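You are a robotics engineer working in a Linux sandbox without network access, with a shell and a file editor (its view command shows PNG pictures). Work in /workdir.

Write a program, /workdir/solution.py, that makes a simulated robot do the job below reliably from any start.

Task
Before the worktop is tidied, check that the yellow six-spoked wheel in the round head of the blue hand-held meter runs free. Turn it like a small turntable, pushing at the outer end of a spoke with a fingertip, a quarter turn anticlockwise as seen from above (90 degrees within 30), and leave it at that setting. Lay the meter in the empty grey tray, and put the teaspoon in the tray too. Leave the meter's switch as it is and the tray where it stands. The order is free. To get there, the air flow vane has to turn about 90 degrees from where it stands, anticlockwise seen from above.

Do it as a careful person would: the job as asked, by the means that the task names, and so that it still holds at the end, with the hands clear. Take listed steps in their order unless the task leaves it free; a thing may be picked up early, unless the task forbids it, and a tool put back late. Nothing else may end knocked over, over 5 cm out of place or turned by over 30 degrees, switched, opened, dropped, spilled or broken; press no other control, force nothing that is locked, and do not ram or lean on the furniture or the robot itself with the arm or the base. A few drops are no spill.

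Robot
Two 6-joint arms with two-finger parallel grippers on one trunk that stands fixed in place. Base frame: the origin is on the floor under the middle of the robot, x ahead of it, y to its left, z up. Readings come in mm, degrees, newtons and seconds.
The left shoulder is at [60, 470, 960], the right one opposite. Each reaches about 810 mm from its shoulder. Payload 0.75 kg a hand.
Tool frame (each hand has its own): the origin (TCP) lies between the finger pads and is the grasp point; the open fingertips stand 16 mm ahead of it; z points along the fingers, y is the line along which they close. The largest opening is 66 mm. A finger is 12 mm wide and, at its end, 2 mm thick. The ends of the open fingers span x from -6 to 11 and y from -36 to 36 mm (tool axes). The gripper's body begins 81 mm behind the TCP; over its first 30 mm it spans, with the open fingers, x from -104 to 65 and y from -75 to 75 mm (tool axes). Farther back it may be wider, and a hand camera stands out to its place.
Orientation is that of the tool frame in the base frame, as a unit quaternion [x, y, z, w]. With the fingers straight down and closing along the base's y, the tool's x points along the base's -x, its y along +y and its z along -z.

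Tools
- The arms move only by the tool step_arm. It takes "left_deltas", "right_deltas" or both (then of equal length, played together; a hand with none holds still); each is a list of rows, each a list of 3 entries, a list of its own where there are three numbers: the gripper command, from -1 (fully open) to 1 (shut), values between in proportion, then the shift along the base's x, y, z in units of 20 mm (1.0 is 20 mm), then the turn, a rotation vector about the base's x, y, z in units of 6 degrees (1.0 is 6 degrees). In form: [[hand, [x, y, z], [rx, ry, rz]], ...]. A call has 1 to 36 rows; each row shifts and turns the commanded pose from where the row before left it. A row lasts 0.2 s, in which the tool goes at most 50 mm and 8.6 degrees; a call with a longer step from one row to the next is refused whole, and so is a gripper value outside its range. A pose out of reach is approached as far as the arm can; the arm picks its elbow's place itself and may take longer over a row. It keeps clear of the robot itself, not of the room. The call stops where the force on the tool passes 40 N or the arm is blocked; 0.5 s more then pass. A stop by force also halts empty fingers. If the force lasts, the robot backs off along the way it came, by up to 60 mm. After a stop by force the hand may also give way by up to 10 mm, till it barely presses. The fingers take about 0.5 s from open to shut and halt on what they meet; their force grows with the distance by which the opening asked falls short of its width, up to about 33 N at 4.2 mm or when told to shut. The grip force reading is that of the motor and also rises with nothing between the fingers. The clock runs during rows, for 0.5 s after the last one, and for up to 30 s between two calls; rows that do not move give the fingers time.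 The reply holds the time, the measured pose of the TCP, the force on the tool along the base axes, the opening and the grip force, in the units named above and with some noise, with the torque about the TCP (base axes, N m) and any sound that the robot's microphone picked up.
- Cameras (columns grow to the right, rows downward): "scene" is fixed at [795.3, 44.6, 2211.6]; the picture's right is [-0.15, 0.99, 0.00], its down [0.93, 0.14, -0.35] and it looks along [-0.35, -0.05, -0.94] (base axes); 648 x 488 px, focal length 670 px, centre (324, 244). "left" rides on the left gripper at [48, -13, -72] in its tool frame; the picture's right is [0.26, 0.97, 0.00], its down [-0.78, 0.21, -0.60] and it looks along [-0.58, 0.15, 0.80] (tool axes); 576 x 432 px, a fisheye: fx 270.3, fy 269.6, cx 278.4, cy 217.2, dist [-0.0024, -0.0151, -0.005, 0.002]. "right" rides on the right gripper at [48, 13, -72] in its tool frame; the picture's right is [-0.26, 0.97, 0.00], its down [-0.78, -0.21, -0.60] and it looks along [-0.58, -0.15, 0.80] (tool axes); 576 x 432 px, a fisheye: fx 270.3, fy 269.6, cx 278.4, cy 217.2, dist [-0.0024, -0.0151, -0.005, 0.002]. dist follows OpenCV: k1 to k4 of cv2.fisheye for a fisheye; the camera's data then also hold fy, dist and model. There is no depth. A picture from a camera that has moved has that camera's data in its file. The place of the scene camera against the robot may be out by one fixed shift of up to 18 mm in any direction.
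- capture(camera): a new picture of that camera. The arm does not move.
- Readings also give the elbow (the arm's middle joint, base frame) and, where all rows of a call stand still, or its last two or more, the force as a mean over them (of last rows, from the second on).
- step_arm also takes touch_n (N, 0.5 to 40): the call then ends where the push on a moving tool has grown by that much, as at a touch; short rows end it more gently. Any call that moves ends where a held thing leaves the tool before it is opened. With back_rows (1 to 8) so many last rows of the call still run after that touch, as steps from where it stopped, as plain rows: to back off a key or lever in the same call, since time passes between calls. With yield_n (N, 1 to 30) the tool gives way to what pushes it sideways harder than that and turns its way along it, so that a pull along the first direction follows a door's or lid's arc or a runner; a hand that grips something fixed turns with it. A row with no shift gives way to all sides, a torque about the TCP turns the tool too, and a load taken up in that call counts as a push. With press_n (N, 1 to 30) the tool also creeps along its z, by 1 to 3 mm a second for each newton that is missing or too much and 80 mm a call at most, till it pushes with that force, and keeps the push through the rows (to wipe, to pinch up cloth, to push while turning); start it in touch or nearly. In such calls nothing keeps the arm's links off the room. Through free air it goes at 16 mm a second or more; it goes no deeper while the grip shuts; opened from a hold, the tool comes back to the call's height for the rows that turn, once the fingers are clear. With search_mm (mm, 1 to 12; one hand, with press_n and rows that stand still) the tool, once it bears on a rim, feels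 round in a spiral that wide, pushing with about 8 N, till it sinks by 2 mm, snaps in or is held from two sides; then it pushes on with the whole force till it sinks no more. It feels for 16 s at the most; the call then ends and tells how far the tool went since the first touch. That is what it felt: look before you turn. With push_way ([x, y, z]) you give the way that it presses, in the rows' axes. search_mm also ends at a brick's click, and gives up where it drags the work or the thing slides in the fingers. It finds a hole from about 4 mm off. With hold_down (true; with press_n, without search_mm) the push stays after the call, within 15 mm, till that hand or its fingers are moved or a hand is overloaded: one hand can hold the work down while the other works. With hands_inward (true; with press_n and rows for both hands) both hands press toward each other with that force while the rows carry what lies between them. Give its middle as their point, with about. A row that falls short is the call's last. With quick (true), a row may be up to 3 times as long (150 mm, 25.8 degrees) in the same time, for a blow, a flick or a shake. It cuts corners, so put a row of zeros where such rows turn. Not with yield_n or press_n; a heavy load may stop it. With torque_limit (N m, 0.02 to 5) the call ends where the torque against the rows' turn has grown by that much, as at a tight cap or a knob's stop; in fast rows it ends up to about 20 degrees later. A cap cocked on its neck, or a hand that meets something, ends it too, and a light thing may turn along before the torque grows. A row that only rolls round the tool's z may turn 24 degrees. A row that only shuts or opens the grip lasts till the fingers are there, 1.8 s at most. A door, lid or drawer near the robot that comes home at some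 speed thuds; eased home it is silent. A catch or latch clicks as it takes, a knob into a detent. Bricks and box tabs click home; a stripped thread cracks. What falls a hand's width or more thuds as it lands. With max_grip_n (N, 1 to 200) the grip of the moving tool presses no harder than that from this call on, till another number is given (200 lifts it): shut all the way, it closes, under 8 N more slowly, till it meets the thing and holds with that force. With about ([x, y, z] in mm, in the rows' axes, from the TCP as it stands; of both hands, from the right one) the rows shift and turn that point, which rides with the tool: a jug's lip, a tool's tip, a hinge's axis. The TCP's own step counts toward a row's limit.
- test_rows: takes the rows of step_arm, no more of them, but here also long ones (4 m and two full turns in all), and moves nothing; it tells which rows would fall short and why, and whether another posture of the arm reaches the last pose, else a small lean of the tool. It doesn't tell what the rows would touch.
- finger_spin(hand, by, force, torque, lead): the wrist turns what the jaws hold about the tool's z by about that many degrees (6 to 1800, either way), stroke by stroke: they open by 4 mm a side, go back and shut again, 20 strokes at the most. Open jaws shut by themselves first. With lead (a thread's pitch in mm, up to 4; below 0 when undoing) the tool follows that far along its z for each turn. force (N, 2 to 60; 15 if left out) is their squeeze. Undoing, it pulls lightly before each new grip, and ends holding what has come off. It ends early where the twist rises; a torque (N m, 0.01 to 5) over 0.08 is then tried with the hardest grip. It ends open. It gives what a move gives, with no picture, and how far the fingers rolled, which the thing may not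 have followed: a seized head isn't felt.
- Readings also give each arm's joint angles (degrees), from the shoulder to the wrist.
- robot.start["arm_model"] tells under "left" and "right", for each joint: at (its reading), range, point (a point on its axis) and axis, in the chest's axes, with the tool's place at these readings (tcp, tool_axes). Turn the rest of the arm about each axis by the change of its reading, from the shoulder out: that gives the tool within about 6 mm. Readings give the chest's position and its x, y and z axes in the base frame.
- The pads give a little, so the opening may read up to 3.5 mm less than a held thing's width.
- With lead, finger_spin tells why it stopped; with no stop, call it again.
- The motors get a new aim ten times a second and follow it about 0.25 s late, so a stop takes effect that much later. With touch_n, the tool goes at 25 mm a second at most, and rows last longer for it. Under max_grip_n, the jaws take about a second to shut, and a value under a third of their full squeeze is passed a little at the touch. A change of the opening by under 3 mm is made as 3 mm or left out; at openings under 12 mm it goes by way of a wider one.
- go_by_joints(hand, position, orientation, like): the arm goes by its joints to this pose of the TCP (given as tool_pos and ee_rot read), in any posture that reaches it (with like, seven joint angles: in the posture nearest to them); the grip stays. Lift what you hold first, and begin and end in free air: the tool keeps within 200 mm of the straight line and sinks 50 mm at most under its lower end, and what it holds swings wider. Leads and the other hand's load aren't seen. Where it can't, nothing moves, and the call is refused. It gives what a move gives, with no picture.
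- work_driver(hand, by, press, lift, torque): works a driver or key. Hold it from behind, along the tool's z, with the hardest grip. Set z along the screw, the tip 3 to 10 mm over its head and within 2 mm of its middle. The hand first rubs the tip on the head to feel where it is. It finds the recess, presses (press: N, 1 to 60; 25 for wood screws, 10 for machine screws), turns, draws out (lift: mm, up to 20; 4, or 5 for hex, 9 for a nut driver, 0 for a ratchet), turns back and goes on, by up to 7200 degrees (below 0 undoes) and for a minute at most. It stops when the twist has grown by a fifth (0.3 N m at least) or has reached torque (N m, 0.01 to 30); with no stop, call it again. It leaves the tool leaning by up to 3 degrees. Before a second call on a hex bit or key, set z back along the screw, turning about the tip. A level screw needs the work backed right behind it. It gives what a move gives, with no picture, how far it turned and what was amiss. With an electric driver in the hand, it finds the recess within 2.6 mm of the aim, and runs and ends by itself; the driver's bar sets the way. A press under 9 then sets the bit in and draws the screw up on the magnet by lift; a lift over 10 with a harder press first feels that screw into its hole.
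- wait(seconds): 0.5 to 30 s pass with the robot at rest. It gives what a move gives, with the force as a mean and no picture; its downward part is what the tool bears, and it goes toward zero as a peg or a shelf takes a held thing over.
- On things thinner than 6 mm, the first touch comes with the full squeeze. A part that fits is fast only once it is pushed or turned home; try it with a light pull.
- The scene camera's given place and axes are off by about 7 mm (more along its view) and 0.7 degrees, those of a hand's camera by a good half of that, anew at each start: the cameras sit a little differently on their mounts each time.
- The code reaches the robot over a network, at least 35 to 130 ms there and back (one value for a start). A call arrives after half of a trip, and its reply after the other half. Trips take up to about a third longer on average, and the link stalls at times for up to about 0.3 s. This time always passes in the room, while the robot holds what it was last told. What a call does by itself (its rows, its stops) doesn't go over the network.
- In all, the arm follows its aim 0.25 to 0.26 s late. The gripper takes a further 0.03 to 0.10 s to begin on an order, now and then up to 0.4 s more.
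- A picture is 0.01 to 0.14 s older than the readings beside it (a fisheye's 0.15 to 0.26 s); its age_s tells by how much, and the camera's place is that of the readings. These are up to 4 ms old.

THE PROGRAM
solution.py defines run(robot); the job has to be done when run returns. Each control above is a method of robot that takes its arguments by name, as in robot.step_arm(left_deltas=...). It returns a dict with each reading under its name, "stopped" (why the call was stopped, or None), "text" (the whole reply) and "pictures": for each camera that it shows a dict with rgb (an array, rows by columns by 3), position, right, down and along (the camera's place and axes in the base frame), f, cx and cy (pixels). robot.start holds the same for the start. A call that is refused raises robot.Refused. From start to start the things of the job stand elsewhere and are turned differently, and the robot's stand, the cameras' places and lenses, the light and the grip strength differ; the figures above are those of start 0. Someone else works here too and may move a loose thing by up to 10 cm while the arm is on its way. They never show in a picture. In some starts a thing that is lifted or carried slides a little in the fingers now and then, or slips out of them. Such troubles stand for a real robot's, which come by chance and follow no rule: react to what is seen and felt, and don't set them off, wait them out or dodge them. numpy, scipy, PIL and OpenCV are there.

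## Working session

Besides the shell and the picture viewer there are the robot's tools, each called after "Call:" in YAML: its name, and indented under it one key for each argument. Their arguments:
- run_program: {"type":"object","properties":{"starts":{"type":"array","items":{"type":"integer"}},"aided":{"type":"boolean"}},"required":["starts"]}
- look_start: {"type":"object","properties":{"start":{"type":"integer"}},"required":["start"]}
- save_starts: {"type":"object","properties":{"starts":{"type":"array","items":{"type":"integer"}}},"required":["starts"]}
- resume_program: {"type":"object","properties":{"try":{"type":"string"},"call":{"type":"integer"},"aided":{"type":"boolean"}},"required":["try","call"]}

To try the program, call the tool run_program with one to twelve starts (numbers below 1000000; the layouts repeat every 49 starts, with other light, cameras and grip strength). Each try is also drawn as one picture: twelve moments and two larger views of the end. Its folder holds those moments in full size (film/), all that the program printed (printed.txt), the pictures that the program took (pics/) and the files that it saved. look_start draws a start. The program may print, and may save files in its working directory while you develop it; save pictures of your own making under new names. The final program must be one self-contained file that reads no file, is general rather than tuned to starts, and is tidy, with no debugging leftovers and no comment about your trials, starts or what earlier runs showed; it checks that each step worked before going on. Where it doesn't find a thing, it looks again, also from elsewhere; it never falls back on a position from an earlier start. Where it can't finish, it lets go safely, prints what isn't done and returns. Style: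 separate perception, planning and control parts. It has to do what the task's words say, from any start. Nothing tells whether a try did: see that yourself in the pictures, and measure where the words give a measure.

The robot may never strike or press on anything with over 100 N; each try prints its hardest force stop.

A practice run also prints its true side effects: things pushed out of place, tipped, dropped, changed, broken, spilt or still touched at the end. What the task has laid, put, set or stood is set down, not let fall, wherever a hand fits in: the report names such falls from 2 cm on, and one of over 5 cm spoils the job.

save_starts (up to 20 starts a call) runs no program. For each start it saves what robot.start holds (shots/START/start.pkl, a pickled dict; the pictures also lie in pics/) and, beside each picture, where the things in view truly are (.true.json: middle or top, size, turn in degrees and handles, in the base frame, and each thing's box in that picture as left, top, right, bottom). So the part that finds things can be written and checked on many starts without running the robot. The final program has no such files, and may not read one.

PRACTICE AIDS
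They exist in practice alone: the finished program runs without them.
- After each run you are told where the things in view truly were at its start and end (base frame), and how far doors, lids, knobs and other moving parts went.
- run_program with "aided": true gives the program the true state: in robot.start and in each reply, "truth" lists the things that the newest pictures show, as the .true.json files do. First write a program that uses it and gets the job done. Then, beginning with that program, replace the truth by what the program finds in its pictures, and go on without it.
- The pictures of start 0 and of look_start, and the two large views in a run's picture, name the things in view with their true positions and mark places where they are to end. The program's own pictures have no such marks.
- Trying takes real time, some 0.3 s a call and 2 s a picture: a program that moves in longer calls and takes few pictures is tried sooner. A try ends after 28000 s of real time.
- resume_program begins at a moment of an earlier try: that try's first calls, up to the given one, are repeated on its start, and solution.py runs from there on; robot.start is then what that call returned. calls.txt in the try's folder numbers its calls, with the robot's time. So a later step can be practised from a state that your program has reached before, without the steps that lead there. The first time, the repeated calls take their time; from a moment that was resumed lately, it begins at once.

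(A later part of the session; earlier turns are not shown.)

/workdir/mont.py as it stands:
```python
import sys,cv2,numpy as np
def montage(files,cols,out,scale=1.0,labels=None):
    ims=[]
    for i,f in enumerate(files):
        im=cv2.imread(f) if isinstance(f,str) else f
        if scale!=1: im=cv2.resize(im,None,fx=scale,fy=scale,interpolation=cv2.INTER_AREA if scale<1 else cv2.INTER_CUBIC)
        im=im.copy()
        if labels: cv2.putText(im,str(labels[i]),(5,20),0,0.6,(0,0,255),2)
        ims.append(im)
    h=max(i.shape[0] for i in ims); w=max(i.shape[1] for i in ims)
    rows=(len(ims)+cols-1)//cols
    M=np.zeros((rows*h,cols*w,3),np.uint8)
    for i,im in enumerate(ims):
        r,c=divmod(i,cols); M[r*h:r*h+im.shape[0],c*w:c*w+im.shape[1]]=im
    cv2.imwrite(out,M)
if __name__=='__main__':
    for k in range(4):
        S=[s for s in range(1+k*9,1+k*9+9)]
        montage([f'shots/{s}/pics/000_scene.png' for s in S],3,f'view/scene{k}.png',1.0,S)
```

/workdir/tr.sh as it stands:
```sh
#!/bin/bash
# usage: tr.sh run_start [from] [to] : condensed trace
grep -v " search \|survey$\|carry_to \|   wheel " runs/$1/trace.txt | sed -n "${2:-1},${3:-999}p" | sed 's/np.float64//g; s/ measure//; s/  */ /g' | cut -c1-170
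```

Call:
run_program:
  starts: [100,103,106,109,112,115,118,121,124,127,130,133]
  aided: true

```text
start 100: the program ran to its end; ended at 221 s after 139 calls; force stops 0; side effects: none; picture: runs/035_start100/film.png
truly, at the start (base frame, mm): air flow vane middle [351.0, 248.0, 925.0], turned to -0.0 degrees (shut 0.0, open 360.0); air flow meter middle [408.0, 270.0, 929.0], turned 110.0 degrees; door kit tray top [397.0, 4.0, 918.0], turned 81.0 degrees; teaspoon middle [346.0, -301.0, 922.0], turned 31.0 degrees; door kit tray middle [397.0, 4.0, 935.0], turned 81.0 degrees; air flow meter switch middle [464.0, 290.0, 956.0], turned to -0.0 degrees (shut 0.0, open 50.0); first wood screw middle [600.0, 210.0, 973.0], slid to -0.0 (shut 0.0, open 20.0); second wood screw middle [600.0, 110.0, 973.0], slid to -0.0 (shut 0.0, open 20.0); oak knob middle [555.0, 310.0, 929.0], turned -90.0 degrees; fixing rail middle [600.0, 110.0, 938.0], turned -90.0 degrees; third wood screw middle [600.0, 10.0, 953.0], slid to 20.5 (shut 0.0, open 20.0); first panel cam middle [585.0, -220.0, 933.0], turned to 0.0 degrees (shut 0.0, open 180.0); first standing dowel middle [660.0, -160.0, 946.0], slid to 0.0 (shut 0.0, open 11.0); driver battery release key middle [611.0, 413.0, 951.0], turned to -0.0 degrees (shut 0.0, open 14.0); cross screwdriver middle [700.0, 90.0, 929.0], turned -87.0 degrees; drawer side panel middle [620.0, -280.0, 924.0], turned -90.0 degrees
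truly, at the end (base frame, mm): air flow vane middle [411.0, -61.0, 929.0], turned to 88.9 degrees (shut 0.0, open 360.0); air flow meter middle [420.0, -1.0, 933.0], turned 171.0 degrees; door kit tray top [397.0, 5.0, 918.0], turned 81.0 degrees; teaspoon middle [358.0, 16.0, 926.0], turned 80.0 degrees; moisture meter switch middle [597.0, -576.0, 956.0], turned to -0.0 degrees (shut 0.0, open 50.0); moisture meter middle [637.0, -581.0, 929.0], turned -98.0 degrees
truly, parts that move: air flow vane turns from 0 (shut) to 360 (open) degrees: -0 at the start, -0 to 88.9 on the way, 88.9 at the end; air flow meter switch turns from 0 (shut) to 50 (open) degrees: -0 at the start, -0 to -0 on the way, -0 at the end; first wood screw slides from 0 (shut) to 20 (open) mm: -0 at the start, -0 to -0 on the way, -0 at the end; second wood screw slides from 0 (shut) to 20 (open) mm: -0 at the start, -0 to -0 on the way, -0 at the end; third wood screw slides from 0 (shut) to 20 (open) mm: 20.5 at the start, 20.5 to 20.5 on the way, 20.5 at the end; first panel cam turns from 0 (shut) to 180 (open) degrees: 0 at the start, 0 to 0 on the way, 0 at the end; first standing dowel slides from 0 (shut) to 11 (open) mm: 0 at the start, 0 to 0 on the way, 0 at the end; driver battery release key turns from 0 (shut) to 14 (open) degrees: -0 at the start, -0 to -0 on the way, -0 at the end
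t 220 calls 139 wheel 88.9

start 103: the program ran to its end; ended at 240 s after 157 calls; force stops 0; side effects: none; picture: runs/035_start103/film.png
truly, at the start (base frame, mm): air flow vane middle [366.0, 236.0, 925.0], turned to -0.0 degrees (shut 0.0, open 360.0); air flow meter middle [388.0, 179.0, 929.0], turned 21.0 degrees; door kit tray top [390.0, -51.0, 918.0], turned 93.0 degrees; teaspoon middle [465.0, -245.0, 922.0], turned 15.0 degrees; door kit tray middle [390.0, -51.0, 935.0], turned 93.0 degrees; air flow meter switch middle [410.0, 123.0, 956.0], turned to -0.0 degrees (shut 0.0, open 50.0); first wood screw middle [650.0, 210.0, 973.0], slid to -0.0 (shut 0.0, open 20.0); second wood screw middle [650.0, 110.0, 973.0], slid to -0.0 (shut 0.0, open 20.0); oak knob middle [605.0, 310.0, 929.0], turned -90.0 degrees; fixing rail middle [650.0, 110.0, 938.0], turned -90.0 degrees; first panel cam middle [635.0, -220.0, 933.0], turned to 0.0 degrees (shut 0.0, open 180.0)
truly, at the end (base frame, mm): air flow vane middle [407.0, 9.0, 929.0], turned to 89.4 degrees (shut 0.0, open 360.0); air flow meter middle [410.0, -53.0, 933.0], turned 3.0 degrees; door kit tray top [390.0, -50.0, 918.0], turned 93.0 degrees; teaspoon middle [344.0, -75.0, 926.0], turned -88.0 degrees; cabinet leg middle [630.0, 630.0, 955.0], turned -90.0 degrees; moisture meter switch middle [647.0, -575.0, 956.0], turned to -0.0 degrees (shut 0.0, open 50.0)
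truly, parts that move: air flow vane turns from 0 (shut) to 360 (open) degrees: -0 at the start, -0 to 89.4 on the way, 89.4 at the end; air flow meter switch turns from 0 (shut) to 50 (open) degrees: -0 at the start, -0 to -0 on the way, -0 at the end; first wood screw slides from 0 (shut) to 20 (open) mm: -0 at the start, -0 to -0 on the way, -0 at the end; second wood screw slides from 0 (shut) to 20 (open) mm: -0 at the start, -0 to -0 on the way, -0 at the end; first panel cam turns from 0 (shut) to 180 (open) degrees: 0 at the start, 0 to 0 on the way, 0 at the end; moisture meter switch turns from 0 (shut) to 50 (open) degrees: -0 at the start, -0 to -0 on the way, -0 at the end; driver battery release key turns from 0 (shut) to 14 (open) degrees: -0 at the start, -0 to -0 on the way, -0 at the end; cordless driver trigger slides from 0 (shut) to 7 (open) mm: -0 at the start, -0 to -0 on the way, -0 at the end
t 240 calls 157 wheel 89.4

start 106: the program ran to its end; ended at 220 s after 141 calls; force stops 0; side effects: none; picture: runs/035_start106/film.png
truly, at the start (base frame, mm): air flow vane middle [328.0, 148.0, 925.0], turned to -0.0 degrees (shut 0.0, open 360.0); air flow meter middle [385.0, 170.0, 929.0], turned 111.0 degrees; door kit tray top [484.0, -71.0, 918.0], turned 96.0 degrees; teaspoon middle [453.0, -291.0, 922.0], turned 162.0 degrees; air flow meter switch middle [441.0, 192.0, 956.0], turned to -0.0 degrees (shut 0.0, open 50.0); door kit tray middle [484.0, -71.0, 935.0], turned 96.0 degrees; second wood screw middle [650.0, 110.0, 973.0], slid to -0.0 (shut 0.0, open 20.0); fixing rail middle [650.0, 110.0, 938.0], turned -90.0 degrees; first wood screw middle [650.0, 210.0, 973.0], slid to -0.0 (shut 0.0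, open 20.0); third wood screw middle [650.0, 10.0, 953.0], slid to 20.5 (shut 0.0, open 20.0); first panel cam middle [635.0, -220.0, 933.0], turned to 0.0 degrees (shut 0.0, open 180.0); oak knob middle [605.0, 310.0, 929.0], turned -90.0 degrees
truly, at the end (base frame, mm): air flow vane middle [470.0, -139.0, 929.0], turned to 90.8 degrees (shut 0.0, open 360.0); air flow meter middle [471.0, -78.0, 933.0], turned 179.0 degrees; door kit tray top [484.0, -71.0, 918.0], turned 96.0 degrees; teaspoon middle [530.0, -72.0, 926.0], turned 95.0 degrees
truly, parts that move: air flow vane turns from 0 (shut) to 360 (open) degrees: -0 at the start, -0 to 90.8 on the way, 90.8 at the end; air flow meter switch turns from 0 (shut) to 50 (open) degrees: -0 at the start, -0 to -0 on the way, -0 at the end; second wood screw slides from 0 (shut) to 20 (open) mm: -0 at the start, -0 to -0 on the way, -0 at the end; first wood screw slides from 0 (shut) to 20 (open) mm: -0 at the start, -0 to -0 on the way, -0 at the end; third wood screw slides from 0 (shut) to 20 (open) mm: 20.5 at the start, 20.5 to 20.5 on the way, 20.5 at the end; first panel cam turns from 0 (shut) to 180 (open) degrees: 0 at the start, 0 to 0 on the way, 0 at the end; driver battery release key turns from 0 (shut) to 14 (open) degrees: -0 at the start, -0 to -0 on the way, -0 at the end; first standing dowel slides from 0 (shut) to 11 (open) mm: 0 at the start, 0 to 0 on the way, 0 at the end
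t 220 calls 141 wheel 90.8

start 109: the program ran to its end; ended at 291 s after 181 calls; force stops 0; side effects: none; picture: runs/035_start109/film.png
truly, at the start (base frame, mm): air flow vane middle [425.0, 170.0, 925.0], turned to -0.0 degrees (shut 0.0, open 360.0); air flow meter middle [486.0, 160.0, 929.0], turned 80.0 degrees; door kit tray top [452.0, -34.0, 918.0], turned 2.0 degrees; teaspoon middle [409.0, -279.0, 922.0], turned -165.0 degrees; door kit tray middle [452.0, -34.0, 935.0], turned 2.0 degrees; air flow meter switch middle [545.0, 149.0, 956.0], turned to -0.0 degrees (shut 0.0, open 50.0); second wood screw middle [650.0, 110.0, 973.0], slid to -0.0 (shut 0.0, open 20.0); first panel cam middle [635.0, -220.0, 933.0], turned to 0.0 degrees (shut 0.0, open 180.0); third wood screw middle [650.0, 10.0, 953.0], slid to 20.5 (shut 0.0, open 20.0); first wood screw middle [650.0, 210.0, 973.0], slid to -0.0 (shut 0.0, open 20.0); fixing rail middle [650.0, 110.0, 938.0], turned -90.0 degrees; oak knob middle [605.0, 310.0, 929.0], turned -90.0 degrees
truly, at the end (base frame, mm): air flow vane middle [391.0, -21.0, 929.0], turned to 82.7 degrees (shut 0.0, open 360.0); air flow meter middle [452.0, -16.0, 933.0], turned 94.0 degrees; door kit tray top [452.0, -34.0, 918.0], turned 2.0 degrees; teaspoon middle [460.0, -80.0, 926.0], turned -1.0 degrees; moisture meter switch middle [647.0, -575.0, 956.0], turned to -0.0 degrees (shut 0.0, open 50.0)
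truly, parts that move: air flow vane turns from 0 (shut) to 360 (open) degrees: -0 at the start, -0 to 82.8 on the way, 82.7 at the end; air flow meter switch turns from 0 (shut) to 50 (open) degrees: -0 at the start, -0 to -0 on the way, -0 at the end; second wood screw slides from 0 (shut) to 20 (open) mm: -0 at the start, -0 to -0 on the way, -0 at the end; first panel cam turns from 0 (shut) to 180 (open) degrees: 0 at the start, 0 to 0 on the way, 0 at the end; third wood screw slides from 0 (shut) to 20 (open) mm: 20.5 at the start, 20.5 to 20.5 on the way, 20.5 at the end; first wood screw slides from 0 (shut) to 20 (open) mm: -0 at the start, -0 to -0 on the way, -0 at the end; moisture meter switch turns from 0 (shut) to 50 (open) degrees: -0 at the start, -0 to -0 on the way, -0 at the end; driver battery release key turns from 0 (shut) to 14 (open) degrees: -0 at the start, -0 to -0 on the way, -0 at the end
Trouble: stopped in row 7 (left hand): the held thing left the tool; the commanded pose is now the measured one.
t 291 calls 181 wheel 82.2

start 112: the program ran to its end; ended at 233 s after 149 calls; force stops 0; side effects: none; picture: runs/035_start112/film.png
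truly, at the start (base frame, mm): air flow vane middle [401.0, 329.0, 925.0], turned to -0.0 degrees (shut 0.0, open 360.0); air flow meter middle [456.0, 302.0, 929.0], turned 64.0 degrees; door kit tray top [394.0, -30.0, 918.0], turned 7.0 degrees; teaspoon middle [505.0, -259.0, 922.0], turned -129.0 degrees; door kit tray middle [394.0, -30.0, 935.0], turned 7.0 degrees; air flow meter switch middle [510.0, 276.0, 956.0], turned to -0.0 degrees (shut 0.0, open 50.0); second wood screw middle [650.0, 160.0, 973.0], slid to -0.0 (shut 0.0, open 20.0); first wood screw middle [650.0, 260.0, 973.0], slid to -0.0 (shut 0.0, open 20.0); fixing rail middle [650.0, 160.0, 938.0], turned -90.0 degrees; oak knob middle [605.0, 360.0, 929.0], turned -90.0 degrees; first panel cam middle [635.0, -170.0, 933.0], turned to 0.0 degrees (shut 0.0, open 180.0); second panel cam middle [635.0, -290.0, 933.0], turned to 0.0 degrees (shut 0.0, open 180.0)
truly, at the end (base frame, mm): air flow vane middle [457.0, -7.0, 929.0], turned to 80.6 degrees (shut 0.0, open 360.0); air flow meter middle [396.0, -14.0, 933.0], turned -84.0 degrees; door kit tray top [394.0, -30.0, 918.0], turned 7.0 degrees; teaspoon middle [408.0, -74.0, 926.0], turned -173.0 degrees; moisture meter switch middle [647.0, -526.0, 956.0], turned to -0.0 degrees (shut 0.0, open 50.0)
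truly, parts that move: air flow vane turns from 0 (shut) to 360 (open) degrees: -0 at the start, -0.1 to 84.9 on the way, 80.6 at the end; air flow meter switch turns from 0 (shut) to 50 (open) degrees: -0 at the start, -0 to -0 on the way, -0 at the end; second wood screw slides from 0 (shut) to 20 (open) mm: -0 at the start, -0 to -0 on the way, -0 at the end; first wood screw slides from 0 (shut) to 20 (open) mm: -0 at the start, -0 to -0 on the way, -0 at the end; first panel cam turns from 0 (shut) to 180 (open) degrees: 0 at the start, 0 to 0 on the way, 0 at the end; second panel cam turns from 0 (shut) to 180 (open) degrees: 0 at the start, 0 to 0 on the way, 0 at the end; moisture meter switch turns from 0 (shut) to 50 (open) degrees: -0 at the start, -0 to -0 on the way, -0 at the end; cordless driver trigger slides from 0 (shut) to 7 (open) mm: -0 at the start, -0 to -0 on the way, -0 at the end
t 233 calls 149 wheel 80.6

start 115: the program ran to its end; ended at 330 s after 193 calls; force stops 0; side effects: none; picture: runs/035_start115/film.png
truly, at the start (base frame, mm): air flow vane middle [398.0, 278.0, 925.0], turned to -0.0 degrees (shut 0.0, open 360.0); air flow meter middle [387.0, 217.0, 929.0], turned -10.0 degrees; door kit tray top [359.0, 16.0, 918.0], turned -3.0 degrees; teaspoon middle [319.0, -239.0, 922.0], turned -117.0 degrees; air flow meter switch middle [376.0, 158.0, 956.0], turned to -0.0 degrees (shut 0.0, open 50.0); door kit tray middle [359.0, 16.0, 935.0], turned -3.0 degrees; oak knob middle [555.0, 310.0, 929.0], turned -90.0 degrees; first wood screw middle [600.0, 210.0, 973.0], slid to -0.0 (shut 0.0, open 20.0); second wood screw middle [600.0, 110.0, 973.0], slid to -0.0 (shut 0.0, open 20.0);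 fixing rail middle [600.0, 110.0, 938.0], turned -90.0 degrees; first panel cam middle [585.0, -220.0, 933.0], turned to 0.0 degrees (shut 0.0, open 180.0); driver battery release key middle [611.0, 414.0, 951.0], turned to -0.0 degrees (shut 0.0, open 14.0); first standing dowel middle [660.0, -160.0, 946.0], slid to 0.0 (shut 0.0, open 11.0); drawer side panel middle [620.0, -280.0, 924.0], turned -90.0 degrees; battery pack middle [608.0, 471.0, 951.0], turned -85.0 degrees; second panel cam middle [585.0, -340.0, 933.0], turned to 0.0 degrees (shut 0.0, open 180.0)
truly, at the end (base frame, mm): air flow vane middle [300.0, 39.0, 929.0], turned to 89.6 degrees (shut 0.0, open 360.0); air flow meter middle [362.0, 36.0, 933.0], turned 88.0 degrees; door kit tray top [359.0, 16.0, 918.0], turned -3.0 degrees; teaspoon middle [355.0, -25.0, 926.0], turned -179.0 degrees; moisture meter switch middle [597.0, -575.0, 956.0], turned to -0.0 degrees (shut 0.0, open 50.0); battery pack middle [608.0, 471.0, 951.0], turned -85.0 degrees; driver battery release key middle [611.0, 414.0, 951.0], turned to -0.0 degrees (shut 0.0, open 14.0); moisture meter middle [638.0, -581.0, 929.0], turned -98.0 degrees; oak knob middle [555.0, 310.0, 929.0], turned -90.0 degrees; second panel cam middle [585.0, -340.0, 933.0], turned to 0.0 degrees (shut 0.0, open 180.0)
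truly, parts that move: air flow vane turns from 0 (shut) to 360 (open) degrees: -0 at the start, -0.3 to 89.6 on the way, 89.6 at the end; air flow meter switch turns from 0 (shut) to 50 (open) degrees: -0 at the start, -0 to -0 on the way, -0 at the end; first wood screw slides from 0 (shut) to 20 (open) mm: -0 at the start, -0 to -0 on the way, -0 at the end; second wood screw slides from 0 (shut) to 20 (open) mm: -0 at the start, -0 to -0 on the way, -0 at the end; first panel cam turns from 0 (shut) to 180 (open) degrees: 0 at the start, 0 to 0 on the way, 0 at the end; driver battery release key turns from 0 (shut) to 14 (open) degrees: -0 at the start, -0 to -0 on the way, -0 at the end; first standing dowel slides from 0 (shut) to 11 (open) mm: 0 at the start, 0 to 0 on the way, 0 at the end; second panel cam turns from 0 (shut) to 180 (open) degrees: 0 at the start, 0 to 0 on the way, 0 at the end
Trouble: the teaspoon was lost from sight.
t 330 calls 193 wheel 90.1

start 118: the program ran to its end; ended at 226 s after 150 calls; force stops 0; side effects: none; picture: runs/035_start118/film.png
truly, at the start (base frame, mm): air flow vane middle [335.0, 375.0, 925.0], turned to -0.0 degrees (shut 0.0, open 360.0); air flow meter middle [359.0, 319.0, 929.0], turned 23.0 degrees; door kit tray top [398.0, 26.0, 918.0], turned 28.0 degrees; teaspoon middle [336.0, -260.0, 922.0], turned 47.0 degrees; air flow meter switch middle [383.0, 263.0, 956.0], turned to -0.0 degrees (shut 0.0, open 50.0); moisture meter switch middle [597.0, -475.0, 956.0], turned to -0.0 degrees (shut 0.0, open 50.0); first wood screw middle [600.0, 310.0, 973.0], slid to -0.0 (shut 0.0, open 20.0); second wood screw middle [600.0, 210.0, 973.0], slid to -0.0 (shut 0.0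, open 20.0); oak knob middle [555.0, 410.0, 929.0], turned -90.0 degrees; door kit tray middle [398.0, 26.0, 935.0], turned 28.0 degrees; fixing rail middle [600.0, 210.0, 938.0], turned -90.0 degrees; moisture meter middle [638.0, -481.0, 929.0], turned -98.0 degrees; second panel cam middle [585.0, -240.0, 933.0], turned to 0.0 degrees (shut 0.0, open 180.0); driver battery release key middle [611.0, 514.0, 951.0], turned to -0.0 degrees (shut 0.0, open 14.0); pine batten middle [660.0, -610.0, 932.0], turned 0.0 degrees
truly, at the end (base frame, mm): air flow vane middle [442.0, 79.0, 929.0], turned to 87.4 degrees (shut 0.0, open 360.0); air flow meter middle [387.0, 52.0, 933.0], turned -63.0 degrees; door kit tray top [396.0, 29.0, 918.0], turned 27.0 degrees; teaspoon middle [426.0, 3.0, 926.0], turned 36.0 degrees; moisture meter switch middle [597.0, -475.0, 956.0], turned to -0.0 degrees (shut 0.0, open 50.0); battery pack middle [608.0, 571.0, 951.0], turned -85.0 degrees; oak knob middle [555.0, 410.0, 929.0], turned -90.0 degrees; driver battery release key middle [611.0, 514.0, 951.0], turned to -0.0 degrees (shut 0.0, open 14.0); moisture meter middle [638.0, -481.0, 929.0], turned -98.0 degrees
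truly, parts that move: air flow vane turns from 0 (shut) to 360 (open) degrees: -0 at the start, -0 to 87.4 on the way, 87.4 at the end; air flow meter switch turns from 0 (shut) to 50 (open) degrees: -0 at the start, -0 to -0 on the way, -0 at the end; moisture meter switch turns from 0 (shut) to 50 (open) degrees: -0 at the start, -0 to -0 on the way, -0 at the end; first wood screw slides from 0 (shut) to 20 (open) mm: -0 at the start, -0 to -0 on the way, -0 at the end; second wood screw slides from 0 (shut) to 20 (open) mm: -0 at the start, -0 to -0 on the way, -0 at the end; second panel cam turns from 0 (shut) to 180 (open) degrees: 0 at the start, 0 to 0 on the way, 0 at the end; driver battery release key turns from 0 (shut) to 14 (open) degrees: -0 at the start, -0 to -0 on the way, -0 at the end; cordless driver trigger slides from 0 (shut) to 7 (open) mm: -0 at the start, -0 to -0 on the way, -0 at the end
t 226 calls 150 wheel 87.2

start 121: the program ran to its end; ended at 345 s after 220 calls; force stops 0; side effects: none; picture: runs/035_start121/film.png
truly, at the start (base frame, mm): air flow vane middle [383.0, 207.0, 925.0], turned to -0.0 degrees (shut 0.0, open 360.0); air flow meter middle [432.0, 243.0, 929.0], turned 126.0 degrees; door kit tray top [412.0, -156.0, 918.0], turned -6.0 degrees; teaspoon middle [505.0, -360.0, 922.0], turned 148.0 degrees; door kit tray middle [412.0, -156.0, 935.0], turned -6.0 degrees; air flow meter switch middle [481.0, 278.0, 956.0], turned to -0.0 degrees (shut 0.0, open 50.0); first panel cam middle [635.0, -270.0, 933.0], turned to 0.0 degrees (shut 0.0, open 180.0); third wood screw middle [650.0, -40.0, 953.0], slid to 20.5 (shut 0.0, open 20.0); second wood screw middle [650.0, 60.0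, 973.0], slid to -0.0 (shut 0.0, open 20.0); first wood screw middle [650.0, 160.0, 973.0], slid to -0.0 (shut 0.0, open 20.0); fixing rail middle [650.0, 60.0, 938.0], turned -90.0 degrees; oak knob middle [605.0, 260.0, 929.0], turned -90.0 degrees; first standing dowel middle [710.0, -210.0, 946.0], slid to 0.0 (shut 0.0, open 11.0); second panel cam middle [635.0, -390.0, 933.0], turned to 0.0 degrees (shut 0.0, open 180.0); drawer side panel middle [670.0, -330.0, 924.0], turned -90.0 degrees
truly, at the end (base frame, mm): air flow vane middle [480.0, -182.0, 929.0], turned to 93.5 degrees (shut 0.0, open 360.0); air flow meter middle [419.0, -178.0, 933.0], turned -93.0 degrees; door kit tray top [412.0, -156.0, 918.0], turned -6.0 degrees; teaspoon middle [416.0, -125.0, 926.0], turned 175.0 degrees; air flow meter switch middle [359.0, -175.0, 960.0], turned to -0.0 degrees (shut 0.0, open 50.0); moisture meter switch middle [647.0, -626.0, 956.0], turned to -0.0 degrees (shut 0.0, open 50.0)
truly, parts that move: air flow vane turns from 0 (shut) to 360 (open) degrees: -0 at the start, -0 to 93.5 on the way, 93.5 at the end; air flow meter switch turns from 0 (shut) to 50 (open) degrees: -0 at the start, -0 to -0 on the way, -0 at the end; first panel cam turns from 0 (shut) to 180 (open) degrees: 0 at the start, 0 to 0 on the way, 0 at the end; third wood screw slides from 0 (shut) to 20 (open) mm: 20.5 at the start, 20.5 to 20.5 on the way, 20.5 at the end; second wood screw slides from 0 (shut) to 20 (open) mm: -0 at the start, -0 to -0 on the way, -0 at the end; first wood screw slides from 0 (shut) to 20 (open) mm: -0 at the start, -0 to -0 on the way, -0 at the end; first standing dowel slides from 0 (shut) to 11 (open) mm: 0 at the start, 0 to 0 on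 the way, 0 at the end; second panel cam turns from 0 (shut) to 180 (open) degrees: 0 at the start, 0 to 0 on the way, 0 at the end
Trouble: stopped in row 9 (right hand): the held thing left the tool; the commanded pose is now the measured one.
t 345 calls 220 wheel 93.4

start 124: the program ran to its end; ended at 263 s after 172 calls; force stops 0; side effects: none; picture: runs/035_start124/film.png
truly, at the start (base frame, mm): air flow vane middle [394.0, 157.0, 925.0], turned to -0.0 degrees (shut 0.0, open 360.0); air flow meter middle [390.0, 218.0, 929.0], turned -176.0 degrees; door kit tray top [434.0, -39.0, 918.0], turned 82.0 degrees; teaspoon middle [413.0, -217.0, 922.0], turned -172.0 degrees; air flow meter switch middle [386.0, 278.0, 956.0], turned to -0.0 degrees (shut 0.0, open 50.0); door kit tray middle [434.0, -39.0, 935.0], turned 82.0 degrees; oak knob middle [555.0, 260.0, 929.0], turned -90.0 degrees; first wood screw middle [600.0, 160.0, 973.0], slid to -0.0 (shut 0.0, open 20.0); second wood screw middle [600.0, 60.0, 973.0], slid to -0.0 (shut 0.0, open 20.0); fixing rail middle [600.0, 60.0, 938.0], turned -90.0 degrees; driver battery release key middle [611.0, 364.0, 951.0], turned to -0.0 degrees (shut 0.0, open 14.0); first panel cam middle [585.0, -270.0, 933.0], turned to 0.0 degrees (shut 0.0, open 180.0); battery pack middle [608.0, 421.0, 951.0], turned -85.0 degrees; first standing dowel middle [660.0, -210.0, 946.0], slid to 0.0 (shut 0.0, open 11.0); cross screwdriver middle [700.0, 40.0, 929.0], turned -87.0 degrees
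truly, at the end (base frame, mm): air flow vane middle [410.0, -96.0, 929.0], turned to 94.2 degrees (shut 0.0, open 360.0); air flow meter middle [419.0, -36.0, 933.0], turned 171.0 degrees; door kit tray top [434.0, -39.0, 918.0], turned 82.0 degrees; teaspoon middle [490.0, -67.0, 926.0], turned 76.0 degrees; moisture meter switch middle [597.0, -625.0, 956.0], turned to -0.0 degrees (shut 0.0, open 50.0); battery pack middle [608.0, 421.0, 951.0], turned -85.0 degrees; moisture meter middle [638.0, -631.0, 929.0], turned -98.0 degrees
truly, parts that move: air flow vane turns from 0 (shut) to 360 (open) degrees: -0 at the start, -6.1 to 94.2 on the way, 94.2 at the end; air flow meter switch turns from 0 (shut) to 50 (open) degrees: -0 at the start, -0 to -0 on the way, -0 at the end; first wood screw slides from 0 (shut) to 20 (open) mm: -0 at the start, -0 to -0 on the way, -0 at the end; second wood screw slides from 0 (shut) to 20 (open) mm: -0 at the start, -0 to -0 on the way, -0 at the end; driver battery release key turns from 0 (shut) to 14 (open) degrees: -0 at the start, -0 to -0 on the way, -0 at the end; first panel cam turns from 0 (shut) to 180 (open) degrees: 0 at the start, 0 to 0 on the way, 0 at the end; first standing dowel slides from 0 (shut) to 11 (open) mm: 0 at the start, 0 to 0 on the way, 0 at the end; moisture meter switch turns from 0 (shut) to 50 (open) degrees: -0 at the start, -0 to -0 on the way, -0 at the end
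Trouble: the teaspoon was lost from sight.
t 263 calls 172 wheel 94.7

start 127: the program ran to its end; ended at 419 s after 261 calls; force stops 0; side effects: none; picture: runs/035_start127/film.png
truly, at the start (base frame, mm): air flow vane middle [521.0, 220.0, 925.0], turned to -0.0 degrees (shut 0.0, open 360.0); air flow meter middle [492.0, 166.0, 929.0], turned -28.0 degrees; door kit tray top [485.0, -110.0, 918.0], turned 180.0 degrees; teaspoon middle [434.0, -304.0, 922.0], turned -65.0 degrees; door kit tray middle [485.0, -110.0, 935.0], turned 180.0 degrees; air flow meter switch middle [465.0, 112.0, 956.0], turned to -0.0 degrees (shut 0.0, open 50.0); screw carton middle [700.0, 650.0, 942.0], turned -82.0 degrees; cabinet leg middle [680.0, 530.0, 955.0], turned -90.0 degrees
truly, at the end (base frame, mm): air flow vane middle [545.0, -84.0, 929.0], turned to 85.5 degrees (shut 0.0, open 360.0); air flow meter middle [484.0, -82.0, 933.0], turned -92.0 degrees; door kit tray top [485.0, -110.0, 918.0], turned 180.0 degrees; teaspoon middle [486.0, -144.0, 926.0], turned 0.0 degrees
truly, parts that move: air flow vane turns from 0 (shut) to 360 (open) degrees: -0 at the start, -0.7 to 85.5 on the way, 85.5 at the end; air flow meter switch turns from 0 (shut) to 50 (open) degrees: -0 at the start, -0 to -0 on the way, -0 at the end; driver battery release key turns from 0 (shut) to 14 (open) degrees: -0 at the start, -0 to -0 on the way, -0 at the end; first wood screw slides from 0 (shut) to 20 (open) mm: -0 at the start, -0 to -0 on the way, -0 at the end; second wood screw slides from 0 (shut) to 20 (open) mm: -0 at the start, -0 to -0 on the way, -0 at the end; cordless driver trigger slides from 0 (shut) to 7 (open) mm: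 -0 at the start, -0 to -0 on the way, -0 at the end; driver chuck turns from 0 (shut) to 360 (open) degrees: -0 at the start, -0 to -0 on the way, -0 at the end; first panel cam turns from 0 (shut) to 180 (open) degrees: 0 at the start, 0 to 0 on the way, 0 at the end
t 419 calls 261 wheel 85.7

start 130: the program ran to its end; ended at 232 s after 143 calls; force stops 1, the hardest at 40 N; side effects: none; picture: runs/035_start130/film.png
truly, at the start (base frame, mm): air flow vane middle [296.0, 324.0, 925.0], turned to -0.0 degrees (shut 0.0, open 360.0); air flow meter middle [346.0, 289.0, 929.0], turned 55.0 degrees; door kit tray top [390.0, 79.0, 918.0], turned 15.0 degrees; teaspoon middle [384.0, -223.0, 922.0], turned -21.0 degrees; air flow meter switch middle [396.0, 255.0, 956.0], turned to -0.0 degrees (shut 0.0, open 50.0); door kit tray middle [390.0, 79.0, 935.0], turned 15.0 degrees; oak knob middle [555.0, 360.0, 929.0], turned -90.0 degrees; first wood screw middle [600.0, 260.0, 973.0], slid to -0.0 (shut 0.0, open 20.0); second wood screw middle [600.0, 160.0, 973.0], slid to -0.0 (shut 0.0, open 20.0); fixing rail middle [600.0, 160.0, 938.0], turned -90.0 degrees; first panel cam middle [585.0, -170.0, 933.0], turned to 0.0 degrees (shut 0.0, open 180.0); driver battery release key middle [611.0, 463.0, 951.0], turned to -0.0 degrees (shut 0.0, open 14.0); first standing dowel middle [660.0, -110.0, 946.0], slid to 0.0 (shut 0.0, open 11.0); battery pack middle [608.0, 521.0, 951.0], turned -85.0 degrees; second panel cam middle [585.0, -290.0, 933.0], turned to 0.0 degrees (shut 0.0, open 180.0); drawer side panel middle [620.0, -230.0, 924.0], turned -90.0 degrees
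truly, at the end (base frame, mm): air flow vane middle [326.0, 82.0, 929.0], turned to 89.2 degrees (shut 0.0, open 360.0); air flow meter middle [385.0, 97.0, 933.0], turned 105.0 degrees; door kit tray top [390.0, 79.0, 918.0], turned 15.0 degrees; teaspoon middle [381.0, 44.0, 926.0], turned 15.0 degrees; moisture meter switch middle [597.0, -526.0, 956.0], turned to -0.0 degrees (shut 0.0, open 50.0); cabinet leg middle [580.0, 680.0, 955.0], turned -90.0 degrees; battery pack middle [608.0, 521.0, 951.0], turned -85.0 degrees; driver battery release key middle [611.0, 463.0, 951.0], turned to -0.0 degrees (shut 0.0, open 14.0); oak knob middle [555.0, 360.0, 929.0], turned -90.0 degrees; moisture meter middle [637.0, -531.0, 929.0], turned -98.0 degrees
truly, parts that move: air flow vane turns from 0 (shut) to 360 (open) degrees: -0 at the start, -0 to 89.2 on the way, 89.2 at the end; air flow meter switch turns from 0 (shut) to 50 (open) degrees: -0 at the start, -0 to -0 on the way, -0 at the end; first wood screw slides from 0 (shut) to 20 (open) mm: -0 at the start, -0 to -0 on the way, -0 at the end; second wood screw slides from 0 (shut) to 20 (open) mm: -0 at the start, -0 to -0 on the way, -0 at the end; first panel cam turns from 0 (shut) to 180 (open) degrees: 0 at the start, 0 to 0 on the way, 0 at the end; driver battery release key turns from 0 (shut) to 14 (open) degrees: -0 at the start, -0 to -0 on the way, -0 at the end; first standing dowel slides from 0 (shut) to 11 (open) mm: 0 at the start, 0 to 0 on the way, 0 at the end; second panel cam turns from 0 (shut) to 180 (open) degrees: 0 at the start, 0 to 0 on the way, 0 at the end
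Trouble: stopped in row 24 (right hand): the force on the tool passed its limit at 40 N (the readings are from after the stop); the commanded pose is now the measured one.
t 232 calls 143 wheel 87.2

start 133: the program ran to its end; ended at 709 s after 451 calls; force stops 0; side effects: none; picture: runs/035_start133/film.png
truly, at the start (base frame, mm): air flow vane middle [350.0, 191.0, 925.0], turned to -0.0 degrees (shut 0.0, open 360.0); air flow meter middle [344.0, 130.0, 929.0], turned -6.0 degrees; door kit tray top [404.0, -87.0, 918.0], turned -88.0 degrees; teaspoon middle [444.0, -287.0, 922.0], turned 134.0 degrees; air flow meter switch middle [338.0, 71.0, 956.0], turned to -0.0 degrees (shut 0.0, open 50.0); door kit tray middle [404.0, -87.0, 935.0], turned -88.0 degrees; first wood screw middle [600.0, 160.0, 973.0], slid to -0.0 (shut 0.0, open 20.0); second wood screw middle [600.0, 60.0, 973.0], slid to -0.0 (shut 0.0, open 20.0); oak knob middle [555.0, 260.0, 929.0], turned -90.0 degrees; fixing rail middle [600.0, 60.0, 938.0], turned -90.0 degrees; third wood screw middle [600.0, -40.0, 953.0], slid to 20.5 (shut 0.0, open 20.0); first panel cam middle [585.0, -270.0, 933.0], turned to 0.0 degrees (shut 0.0, open 180.0)
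truly, at the end (base frame, mm): air flow vane middle [373.0, -151.0, 929.0], turned to 90.0 degrees (shut 0.0, open 360.0); air flow meter middle [373.0, -90.0, 933.0], turned 180.0 degrees; door kit tray top [399.0, -89.0, 918.0], turned -88.0 degrees; teaspoon middle [423.0, -77.0, 926.0], turned 87.0 degrees; moisture meter switch middle [597.0, -626.0, 956.0], turned to -0.0 degrees (shut 0.0, open 50.0); second panel cam middle [585.0, -390.0, 933.0], turned to 0.0 degrees (shut 0.0, open 180.0); battery pack middle [608.0, 421.0, 951.0], turned -85.0 degrees; moisture meter middle [637.0, -631.0, 929.0], turned -98.0 degrees
truly, parts that move: air flow vane turns from 0 (shut) to 360 (open) degrees: -0 at the start, -0.3 to 90 on the way, 90 at the end; air flow meter switch turns from 0 (shut) to 50 (open) degrees: -0 at the start, -0 to -0 on the way, -0 at the end; first wood screw slides from 0 (shut) to 20 (open) mm: -0 at the start, -0 to -0 on the way, -0 at the end; second wood screw slides from 0 (shut) to 20 (open) mm: -0 at the start, -0 to -0 on the way, -0 at the end; third wood screw slides from 0 (shut) to 20 (open) mm: 20.5 at the start, 20.5 to 20.5 on the way, 20.5 at the end; first panel cam turns from 0 (shut) to 180 (open) degrees: 0 at the start, 0 to 0 on the way, 0 at the end; driver battery release key turns from 0 (shut) to 14 (open) degrees: -0 at the start, -0 to -0 on the way, -0 at the end; moisture meter switch turns from 0 (shut) to 50 (open) degrees: -0 at the start, -0 to -0 on the way, -0 at the end
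Trouble: the teaspoon was lost from sight.
Trouble: the teaspoon was lost from sight.
Trouble: the hand met something too soon.
Trouble: the teaspoon was lost from sight.
Trouble: the hand met something too soon.
Trouble: the hand met something too soon.
Trouble: the teaspoon was lost from sight.
Trouble: the hand met something too soon.
Trouble: the hand met something too soon.
Trouble: the teaspoon has been moved.
Trouble: the hand met something too soon.
Trouble: the teaspoon was lost from sight.
Not done: the teaspoon is not in the tray.
t 709 calls 451 wheel 90.0
```

```bash
cd /workdir && ./tr.sh 035_start133 | awk '/stow teaspoon/{n++} n>=1' | grep -v "miss" | sed -n 1,90p | cut -c1-150
```

```text
165.2 #99 stow teaspoon
169.9 #101 teaspoon 30 0.92 [ 445.3 -297. 915. ] y134 t0.0 TRUE [ 444. -287. 922.] 134 t0
169.9 #101 plan_carry right 0.99 (30, 10, 12, 60) hold [-19. 0.2 16. ] y0 p-0 place [445.8 -91.4 918. ] y91 t0.0 rel [ 0. -36. 3.] y0 t0.0
169.9 #101 check_tray right
172.8 #103 tray 30 0.52 [ 9 20 23 20] 0.90 [406.6 -95.2 907.8] y92 t3.7 TRUE [404. -87. 935.] -88 t0
172.8 #103 meter 30 0.81 [40 47 31 13] 0.86 [380.5 -92.7 922.7] y93 t1.2 spoke -0.2 TRUE [386. -92. 933.] 93 t0 w90.0
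172.8 #103 pick right teaspoon 
177.2 #105 teaspoon 30 0.58 [ 452.7 -296. 915. ] y134 t0.0 TRUE [ 444. -287. 922.] 134 t0
181.4 #107 MOVED teaspoon [-10. -72. 0.]
181.4 #108 teaspoon 6 0.02 NONE TRUE [ 434. -359. 922.] 123 t13
181.4 #108 TROUBLE the teaspoon was lost from sight
186.2 #111 stow teaspoon
190.6 #113 teaspoon 30 0.9 [ 435.7 -361.3 915. ] y124 t0.0 TRUE [ 434. -359. 922.] 123 t13
190.6 #113 plan_carry right 0.93 (30, 10, 12, 60) hold [-11. -0.2 16. ] y180 p-0 place [441. -87. 918.] y92 t0.0 rel [ 0. -42. 3.] y-0 t0.0
190.6 #113 check_tray right
194.6 #116 tray 30 0.56 [12 22 24 18] 0.94 [406.6 -85.7 911.9] y93 t0.9 TRUE [404. -87. 935.] -88 t0
194.6 #116 meter 30 0.76 [40 47 28 15] 0.98 [385.8 -89.8 922.3] y93 t0.5 spoke -0.3 TRUE [386. -92. 933.] 93 t0 w90.0
194.6 #116 pick right teaspoon 
198.6 #118 teaspoon 30 0.81 [ 434.1 -360.5 915. ] y124 t0.0 TRUE [ 434. -359. 922.] 123 t13
202.8 #121 teaspoon 6 0.79 [ 434.9 -360.4 915. ] y125 t0.0 TRUE [ 434. -359. 922.] 123 t13
207.7 #125 lower False [18. 13.7 8.6 4.6 0.1]
212.6 #129 lower True [38.1 30.6 26.2 26.2 26.3]
212.6 #129 touch_down [ 0.4 -0.1 2.3] F[-8.1 -1.8 8.4] slack 182
214.5 #131 check_hold gap 5.9 hold [-11. -0.2 16. ] y180 p-0.0 thing [ 432.9 -362.3 916.6] y125 t0.2 slack 182
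216.6 #133 check_hold gap 5.7 hold [-11. -0.2 16. ] y180 p-0.0 thing [ 433.9 -361.4 966.6] y125 t0.4 slack 160
221.2 #136 check_hold gap 5.7 hold [-11. -0.2 16. ] y180 p-0.0 thing [448. -83.4 970.3] y92 t6.2 slack 36
221.2 #136 tray 6 [ 9 16 0 11] 0.86 [404.6 -86.9 915. ] y92 t4.7 TRUE [404. -87. 935.] -88 t0
222.5 #138 check_hold gap 5.7 hold [-11. -0.2 16. ] y180 p-0.0 thing [442.1 -83.8 976.1] y92 t1.1 slack 37
222.5 #138 tray 6 [ 8 17 0 9] 0.77 [395.9 -65.3 915. ] y93 t0.5 TRUE [404. -87. 935.] -88 t0
223.8 #140 check_hold gap 5.7 hold [-11. -0.2 16. ] y180 p-0.0 thing [439.2 -63.2 965. ] y93 t4.9 slack 38
223.8 #140 tray 6 [ 6 15 0 11] 0.76 [395.6 -73.6 916. ] y92 t4.6 TRUE [404. -87. 935.] -88 t0
225.1 #142 check_hold gap 5.7 hold [-11. -0.2 16. ] y180 p-0.0 thing [432.4 -71.1 973.2] y92 t0.5 slack 43
225.1 #142 tray 6 [ 4 16 0 13] 0.75 [388.2 -74.1 913.2] y93 t0.6 TRUE [404. -87. 935.] -88 t0
225.1 #142 carry_to_tray goal rel [ 0. -42. 3.] y-0 t0.0
225.1 #142 set_down right 
233.9 #149 lower False [43.5 34.1 26. 19.2 13.9 10.9 5. 0.6]
237.8 #152 MOVED air flow meter [-3. 0. 0.]
241.1 #155 lower True [38.6 30.9 25.3 20.8 20. 20.1 20.2]
241.1 #155 touch_down [ 0.9 0.3 -3.8] F[-6.1 -6.7 5.6] slack 67
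244.1 #157 MOVED air flow meter [-6. -1. 0.]
250.2 #160 check_tray right
252.6 #162 tray 30 0.48 [11 15 18 24] 0.92 [380.1 -87.4 903.8] y92 t10.8 TRUE [404. -87. 935.] -88 t0
252.6 #162 meter 30 0.75 [40 73 40 22] 0.97 [351.9 -92.8 914.8] y93 t9.2 spoke -0.2 TRUE [376. -93. 933.] 94 t0 w90.0
252.6 #162 teaspoon 30 0.88 [406.9 -69.8 901.4] y89 t10.8 TRUE [431. -72. 926.] 88 t13
256.8 #164 stow meter
263.8 #167 meter 30 0.83 [40 71 37 18] 0.98 [354.4 -92.5 910.2] y93 t9.2 spoke -0.1 TRUE [376. -93. 933.] 94 t0 w90.0
263.8 #167 plan_carry right 0.55 (66.0, 7, 28, 60) hold [-12. 0.2 23. ] y0 p-0 place [355.6 -87.9 918. ] y-88 t0.0 rel [ 0. 24. 3.] y180 t0.0
263.8 #167 check_tray right
265.4 #169 tray 30 0.47 [12 16 19 24] 0.93 [381. -87.2 903.6] y92 t8.5 TRUE [404. -87. 935.] -88 t0
265.4 #169 meter 30 0.72 [40 70 37 19] 0.98 [375.7 -90.3 922.6] y93 t1.3 spoke 0.0 TRUE [376. -93. 933.] 94 t0 w90.0
265.4 #169 teaspoon 30 0.8 [441.7 -62.6 899.5] y89 t10.8 TRUE [431. -72. 926.] 88 t13
265.4 #169 rehearse right meter 
268.4 #171 tray 6 [24 11 0 16] 0.91 [407.4 -86. 909.7] y92 t0.4 TRUE [404. -87. 935.] -88 t0
268.4 #171 pick right meter 
275.7 #174 meter 30 0.56 [40 44 25 10] 1.00 [376.7 -91.4 922.2] y93 t0.8 spoke 60.3 TRUE [376. -93. 933.] 94 t0 w90.0
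279.2 #177 meter 6 [40 25 19 6] 1.00 [378. -91.6 917.7] y94 t0.5 spoke 0.3 TRUE [376. -93. 933.] 94 t0 w90.0
286.6 #183 lower False [36.1 27.3 20.2 15.3 10. 5. -1. ]
288.6 #185 meter 4 [34 19 17 5] 1.00 [377.5 -92.1 918.2] y94 t0.3 spoke -0.0 TRUE [376. -93. 933.] 94 t0 w90.0
288.6 #185 check_hold gap 54.6 hold [-12.5 -0.2 20.8] y-0 p0.2 thing [377.5 -92.1 918.2] y94 t0.3 slack 88
290.9 #187 meter 4 [34 19 16 5] 0.99 [376. -90.4 976.4] y94 t0.2 spoke -0.0 TRUE [375. -91. 992.] 94 t0 w90.0
290.9 #187 check_hold gap 54.6 hold [-12.5 -0.2 20.8] y-0 p0.2 thing [376. -90.4 976.4] y94 t0.2 slack 65
300.3 #192 meter 4 [34 19 10 5] 0.91 [382.3 -85.6 974. ] y-88 t2.0 spoke 0.3 TRUE [382. -86. 989.] -88 t2 w90.0
300.3 #192 check_hold gap 54.6 hold [-12.5 -0.2 20.8] y-1 p0.2 thing [382.3 -85.6 974. ] y-88 t2.0 slack 39
300.3 #192 tray 6 [ 4 9 0 13] 0.84 [406.9 -85.5 912.8] y94 t1.4 TRUE [404. -87. 935.] -88 t0
300.3 #192 carry_to_tray goal rel [ 0. 24. 3.] y180 t0.0
300.3 #192 set_down right 
310.7 #200 lower False [43.6 40.5 32.4 26.1 21.7 13.3 11.4 5.5 -0.7]
315.5 #204 lower True [37.3 26.5 25.6 25.1 25.2]
315.5 #204 touch_down [0.4 0.4 1.2] F[-4.3 -5.3 2.9] slack 68
323.0 #208 check_tray right
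325.4 #210 tray 30 0.52 [10 19 22 20] 0.93 [410.4 -89.6 912.8] y92 t2.6 TRUE [404. -87. 935.] -88 t0
325.4 #210 meter 30 0.88 [40 78 48 30] 1.00 [381.7 -87.4 922.8] y-88 t0.9 spoke 0.0 TRUE [383. -88. 933.] -87 t0 w90.0
325.4 #210 teaspoon 30 0.61 [437.1 -64.9 900.3] y90 t10.8 TRUE [431. -72. 926.] 88 t13
329.4 #212 stow teaspoon
335.2 #215 teaspoon 30 0.62 [436.4 -62. 900.4] y90 t10.8 TRUE [431. -72. 926.] 88 t13
335.2 #215 plan_carry right 0.20 (19, 10, 28, 60) hold [-34. 0.2 16. ] y0 p-0 place [446. -84.4 918. ] y92 t0.0 rel [ 0. -42. 3.] y0 t0.0
335.2 #215 check_tray right
336.7 #217 tray 30 0.52 [10 20 23 20] 0.94 [406.1 -86.8 910.6] y92 t0.9 TRUE [404. -87. 935.] -88 t0
336.7 #217 meter 30 0.85 [40 78 46 27] 0.99 [381.7 -87.3 922.7] y-87 t1.0 spoke 0.0 TRUE [383. -88. 933.] -87 t0 w90.0
336.7 #217 teaspoon 30 0.59 [438.5 -64.7 900. ] y89 t10.8 TRUE [431. -72. 926.] 88 t13
336.7 #217 pick right teaspoon 
343.7 #220 teaspoon 30 0.62 [427.2 -73.5 902.3] y90 t10.8 TRUE [431. -72. 926.] 88 t13
348.4 #223 teaspoon 6 0.18 NONE TRUE [431. -72. 926.] 88 t13
348.4 #223 TROUBLE the teaspoon was lost from sight
354.1 #226 stow teaspoon
359.8 #229 teaspoon 30 0.69 [438.6 -61.9 900. ] y90 t10.8 TRUE [431. -72. 926.] 88 t13
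359.8 #229 plan_carry right 0.25 (19, 10, 28, 60) hold [-26. -0.2 16. ] y180 p-0 place [446. -84. 918.] y92 t0.0 rel [ -0. -42. 3.] y0 t0.0
359.8 #229 check_tray right
361.2 #231 tray 30 0.54 [11 20 23 19] 0.94 [406.8 -86.7 910.5] y92 t0.9 TRUE [404. -87. 935.] -88 t0
361.2 #231 meter 30 0.83 [40 78 48 27] 1.00 [382.6 -86.9 922.3] y-88 t0.9 spoke 0.1 TRUE [383. -88. 933.] -87 t0 w90.0
```

```bash
cd /workdir && python lp.py 035_start133:t136,t138,t140,t142,t162,t103 && ./tr.sh 035_start133 | awk '/stow teaspoon/{n++} n>=1' | grep -v "miss\|lower" | sed -n 91,135p | cut -c1-150
```

```text
384.5 #251 MOVED air flow meter [-3. -1. 0.]
384.5 #251 MOVED teaspoon [-2. -1. 0.]
384.5 #251 MOVED door kit tray [-2. -1. 0.]
390.2 #254 stow teaspoon
396.0 #257 teaspoon 30 0.59 [435.1 -62.4 900.8] y89 t10.8 TRUE [429. -73. 926.] 87 t13
396.0 #257 plan_carry right 0.06 (19, 10, 28, 60) hold [-34. 0.2 16. ] y0 p-0 place [446.7 -83.6 918. ] y92 t0.0 rel [ 0. -42. 3.] y0 t0.0
396.0 #257 check_tray right
401.4 #259 tray 30 0.51 [10 19 21 20] 0.92 [403.6 -87.2 911.2] y92 t0.9 TRUE [402. -87. 935.] -88 t0
401.4 #259 meter 30 0.88 [40 78 48 29] 1.00 [378.7 -87. 922.2] y-88 t0.8 spoke 0.1 TRUE [379. -89. 933.] -88 t0 w90.0
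401.4 #259 teaspoon 30 0.62 [433.5 -68.3 900.6] y89 t10.8 TRUE [429. -73. 926.] 87 t13
401.4 #259 pick right teaspoon 
408.4 #262 teaspoon 30 0.55 [422.6 -75.8 902.8] y90 t10.8 TRUE [429. -73. 926.] 87 t13
412.7 #265 teaspoon 6 0.18 NONE TRUE [429. -73. 926.] 87 t13
412.7 #265 TROUBLE the teaspoon was lost from sight
418.4 #268 stow teaspoon
424.0 #271 teaspoon 30 0.68 [434.4 -64.2 900.4] y88 t10.8 TRUE [429. -73. 926.] 87 t13
424.0 #271 plan_carry right 0.15 (19, 10, 28, 60) hold [-11. -0.2 16. ] y180 p-0 place [437.8 -84.2 918. ] y92 t0.0 rel [ -0. -36. 3.] y0 t0.0
424.0 #271 check_tray right
429.4 #273 tray 30 0.52 [11 20 23 20] 0.94 [403.7 -87.1 911.1] y92 t0.8 TRUE [402. -87. 935.] -88 t0
429.4 #273 meter 30 0.82 [40 78 47 27] 0.99 [378.5 -87.5 922.5] y-88 t0.9 spoke -0.0 TRUE [379. -89. 933.] -88 t0 w90.0
429.4 #273 teaspoon 30 0.65 [435.3 -66.5 900.3] y89 t10.8 TRUE [429. -73. 926.] 87 t13
429.4 #273 pick right teaspoon 
432.4 #275 teaspoon 30 0.64 [428.4 -60.2 901.5] y88 t10.8 TRUE [429. -73. 926.] 87 t13
436.5 #278 teaspoon 6 0.31 [431.6 -57.4 900.8] y86 t10.8 TRUE [429. -73. 926.] 87 t13
437.8 #280 teaspoon 6 0.28 [431.1 -59.1 900.9] y87 t10.8 TRUE [429. -73. 926.] 87 t13
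443.7 #285 MOVED teaspoon [-3. -3. 0.]
448.2 #289 TROUBLE the hand met something too soon
454.6 #292 stow teaspoon
460.4 #295 teaspoon 30 0.57 [431.7 -66.3 900.9] y87 t10.8 TRUE [425. -75. 926.] 87 t13
460.4 #295 plan_carry right 0.04 (19, 10, 28, 60) hold [-22.2 0.2 15.8] y0 p-12 place [437.8 -84.7 918. ] y92 t0.0 rel [ -0. -36. 3.] y0 t0.0
460.4 #295 check_tray right
465.8 #297 tray 30 0.51 [11 20 22 20] 0.94 [403.5 -86.9 911.6] y92 t0.9 TRUE [402. -87. 935.] -88 t0
465.8 #297 meter 30 0.86 [40 78 48 28] 1.00 [378.7 -86.6 921.9] y-88 t0.8 spoke 0.1 TRUE [379. -89. 933.] -88 t0 w90.0
465.8 #297 teaspoon 30 0.54 [429.5 -70.3 901.4] y89 t10.8 TRUE [425. -75. 926.] 87 t13
465.8 #297 pick right teaspoon 
473.1 #300 teaspoon 30 0.6 [417.5 -76.3 903.8] y89 t10.8 TRUE [425. -75. 926.] 87 t13
477.2 #303 teaspoon 6 0.3 [421.5 -75. 903. ] y93 t10.8 TRUE [425. -75. 926.] 87 t13
478.5 #305 teaspoon 6 0.37 [420.9 -78.2 903.2] y93 t10.8 TRUE [425. -75. 926.] 87 t13
489.2 #314 TROUBLE the hand met something too soon
496.1 #318 stow teaspoon
501.8 #321 teaspoon 30 0.58 [430.9 -69.7 901.2] y88 t10.8 TRUE [425. -75. 926.] 87 t13
501.8 #321 plan_carry right 0.05 (19, 10, 28, 60) hold [-19. 0.2 16. ] y0 p-0 place [437.8 -83.8 918. ] y92 t0.0 rel [ 0. -36. 3.] y-0 t0.0
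501.8 #321 check_tray right
507.3 #323 tray 30 0.5 [11 20 22 19] 0.94 [402.8 -87.1 910.4] y92 t0.6 TRUE [402. -87. 935.] -88 t0
507.3 #323 meter 30 0.8 [40 78 47 30] 0.99 [376.5 -87.2 922.4] y-89 t0.9 spoke 0.1 TRUE [377. -88. 933.] -89 t0 w90.0
```

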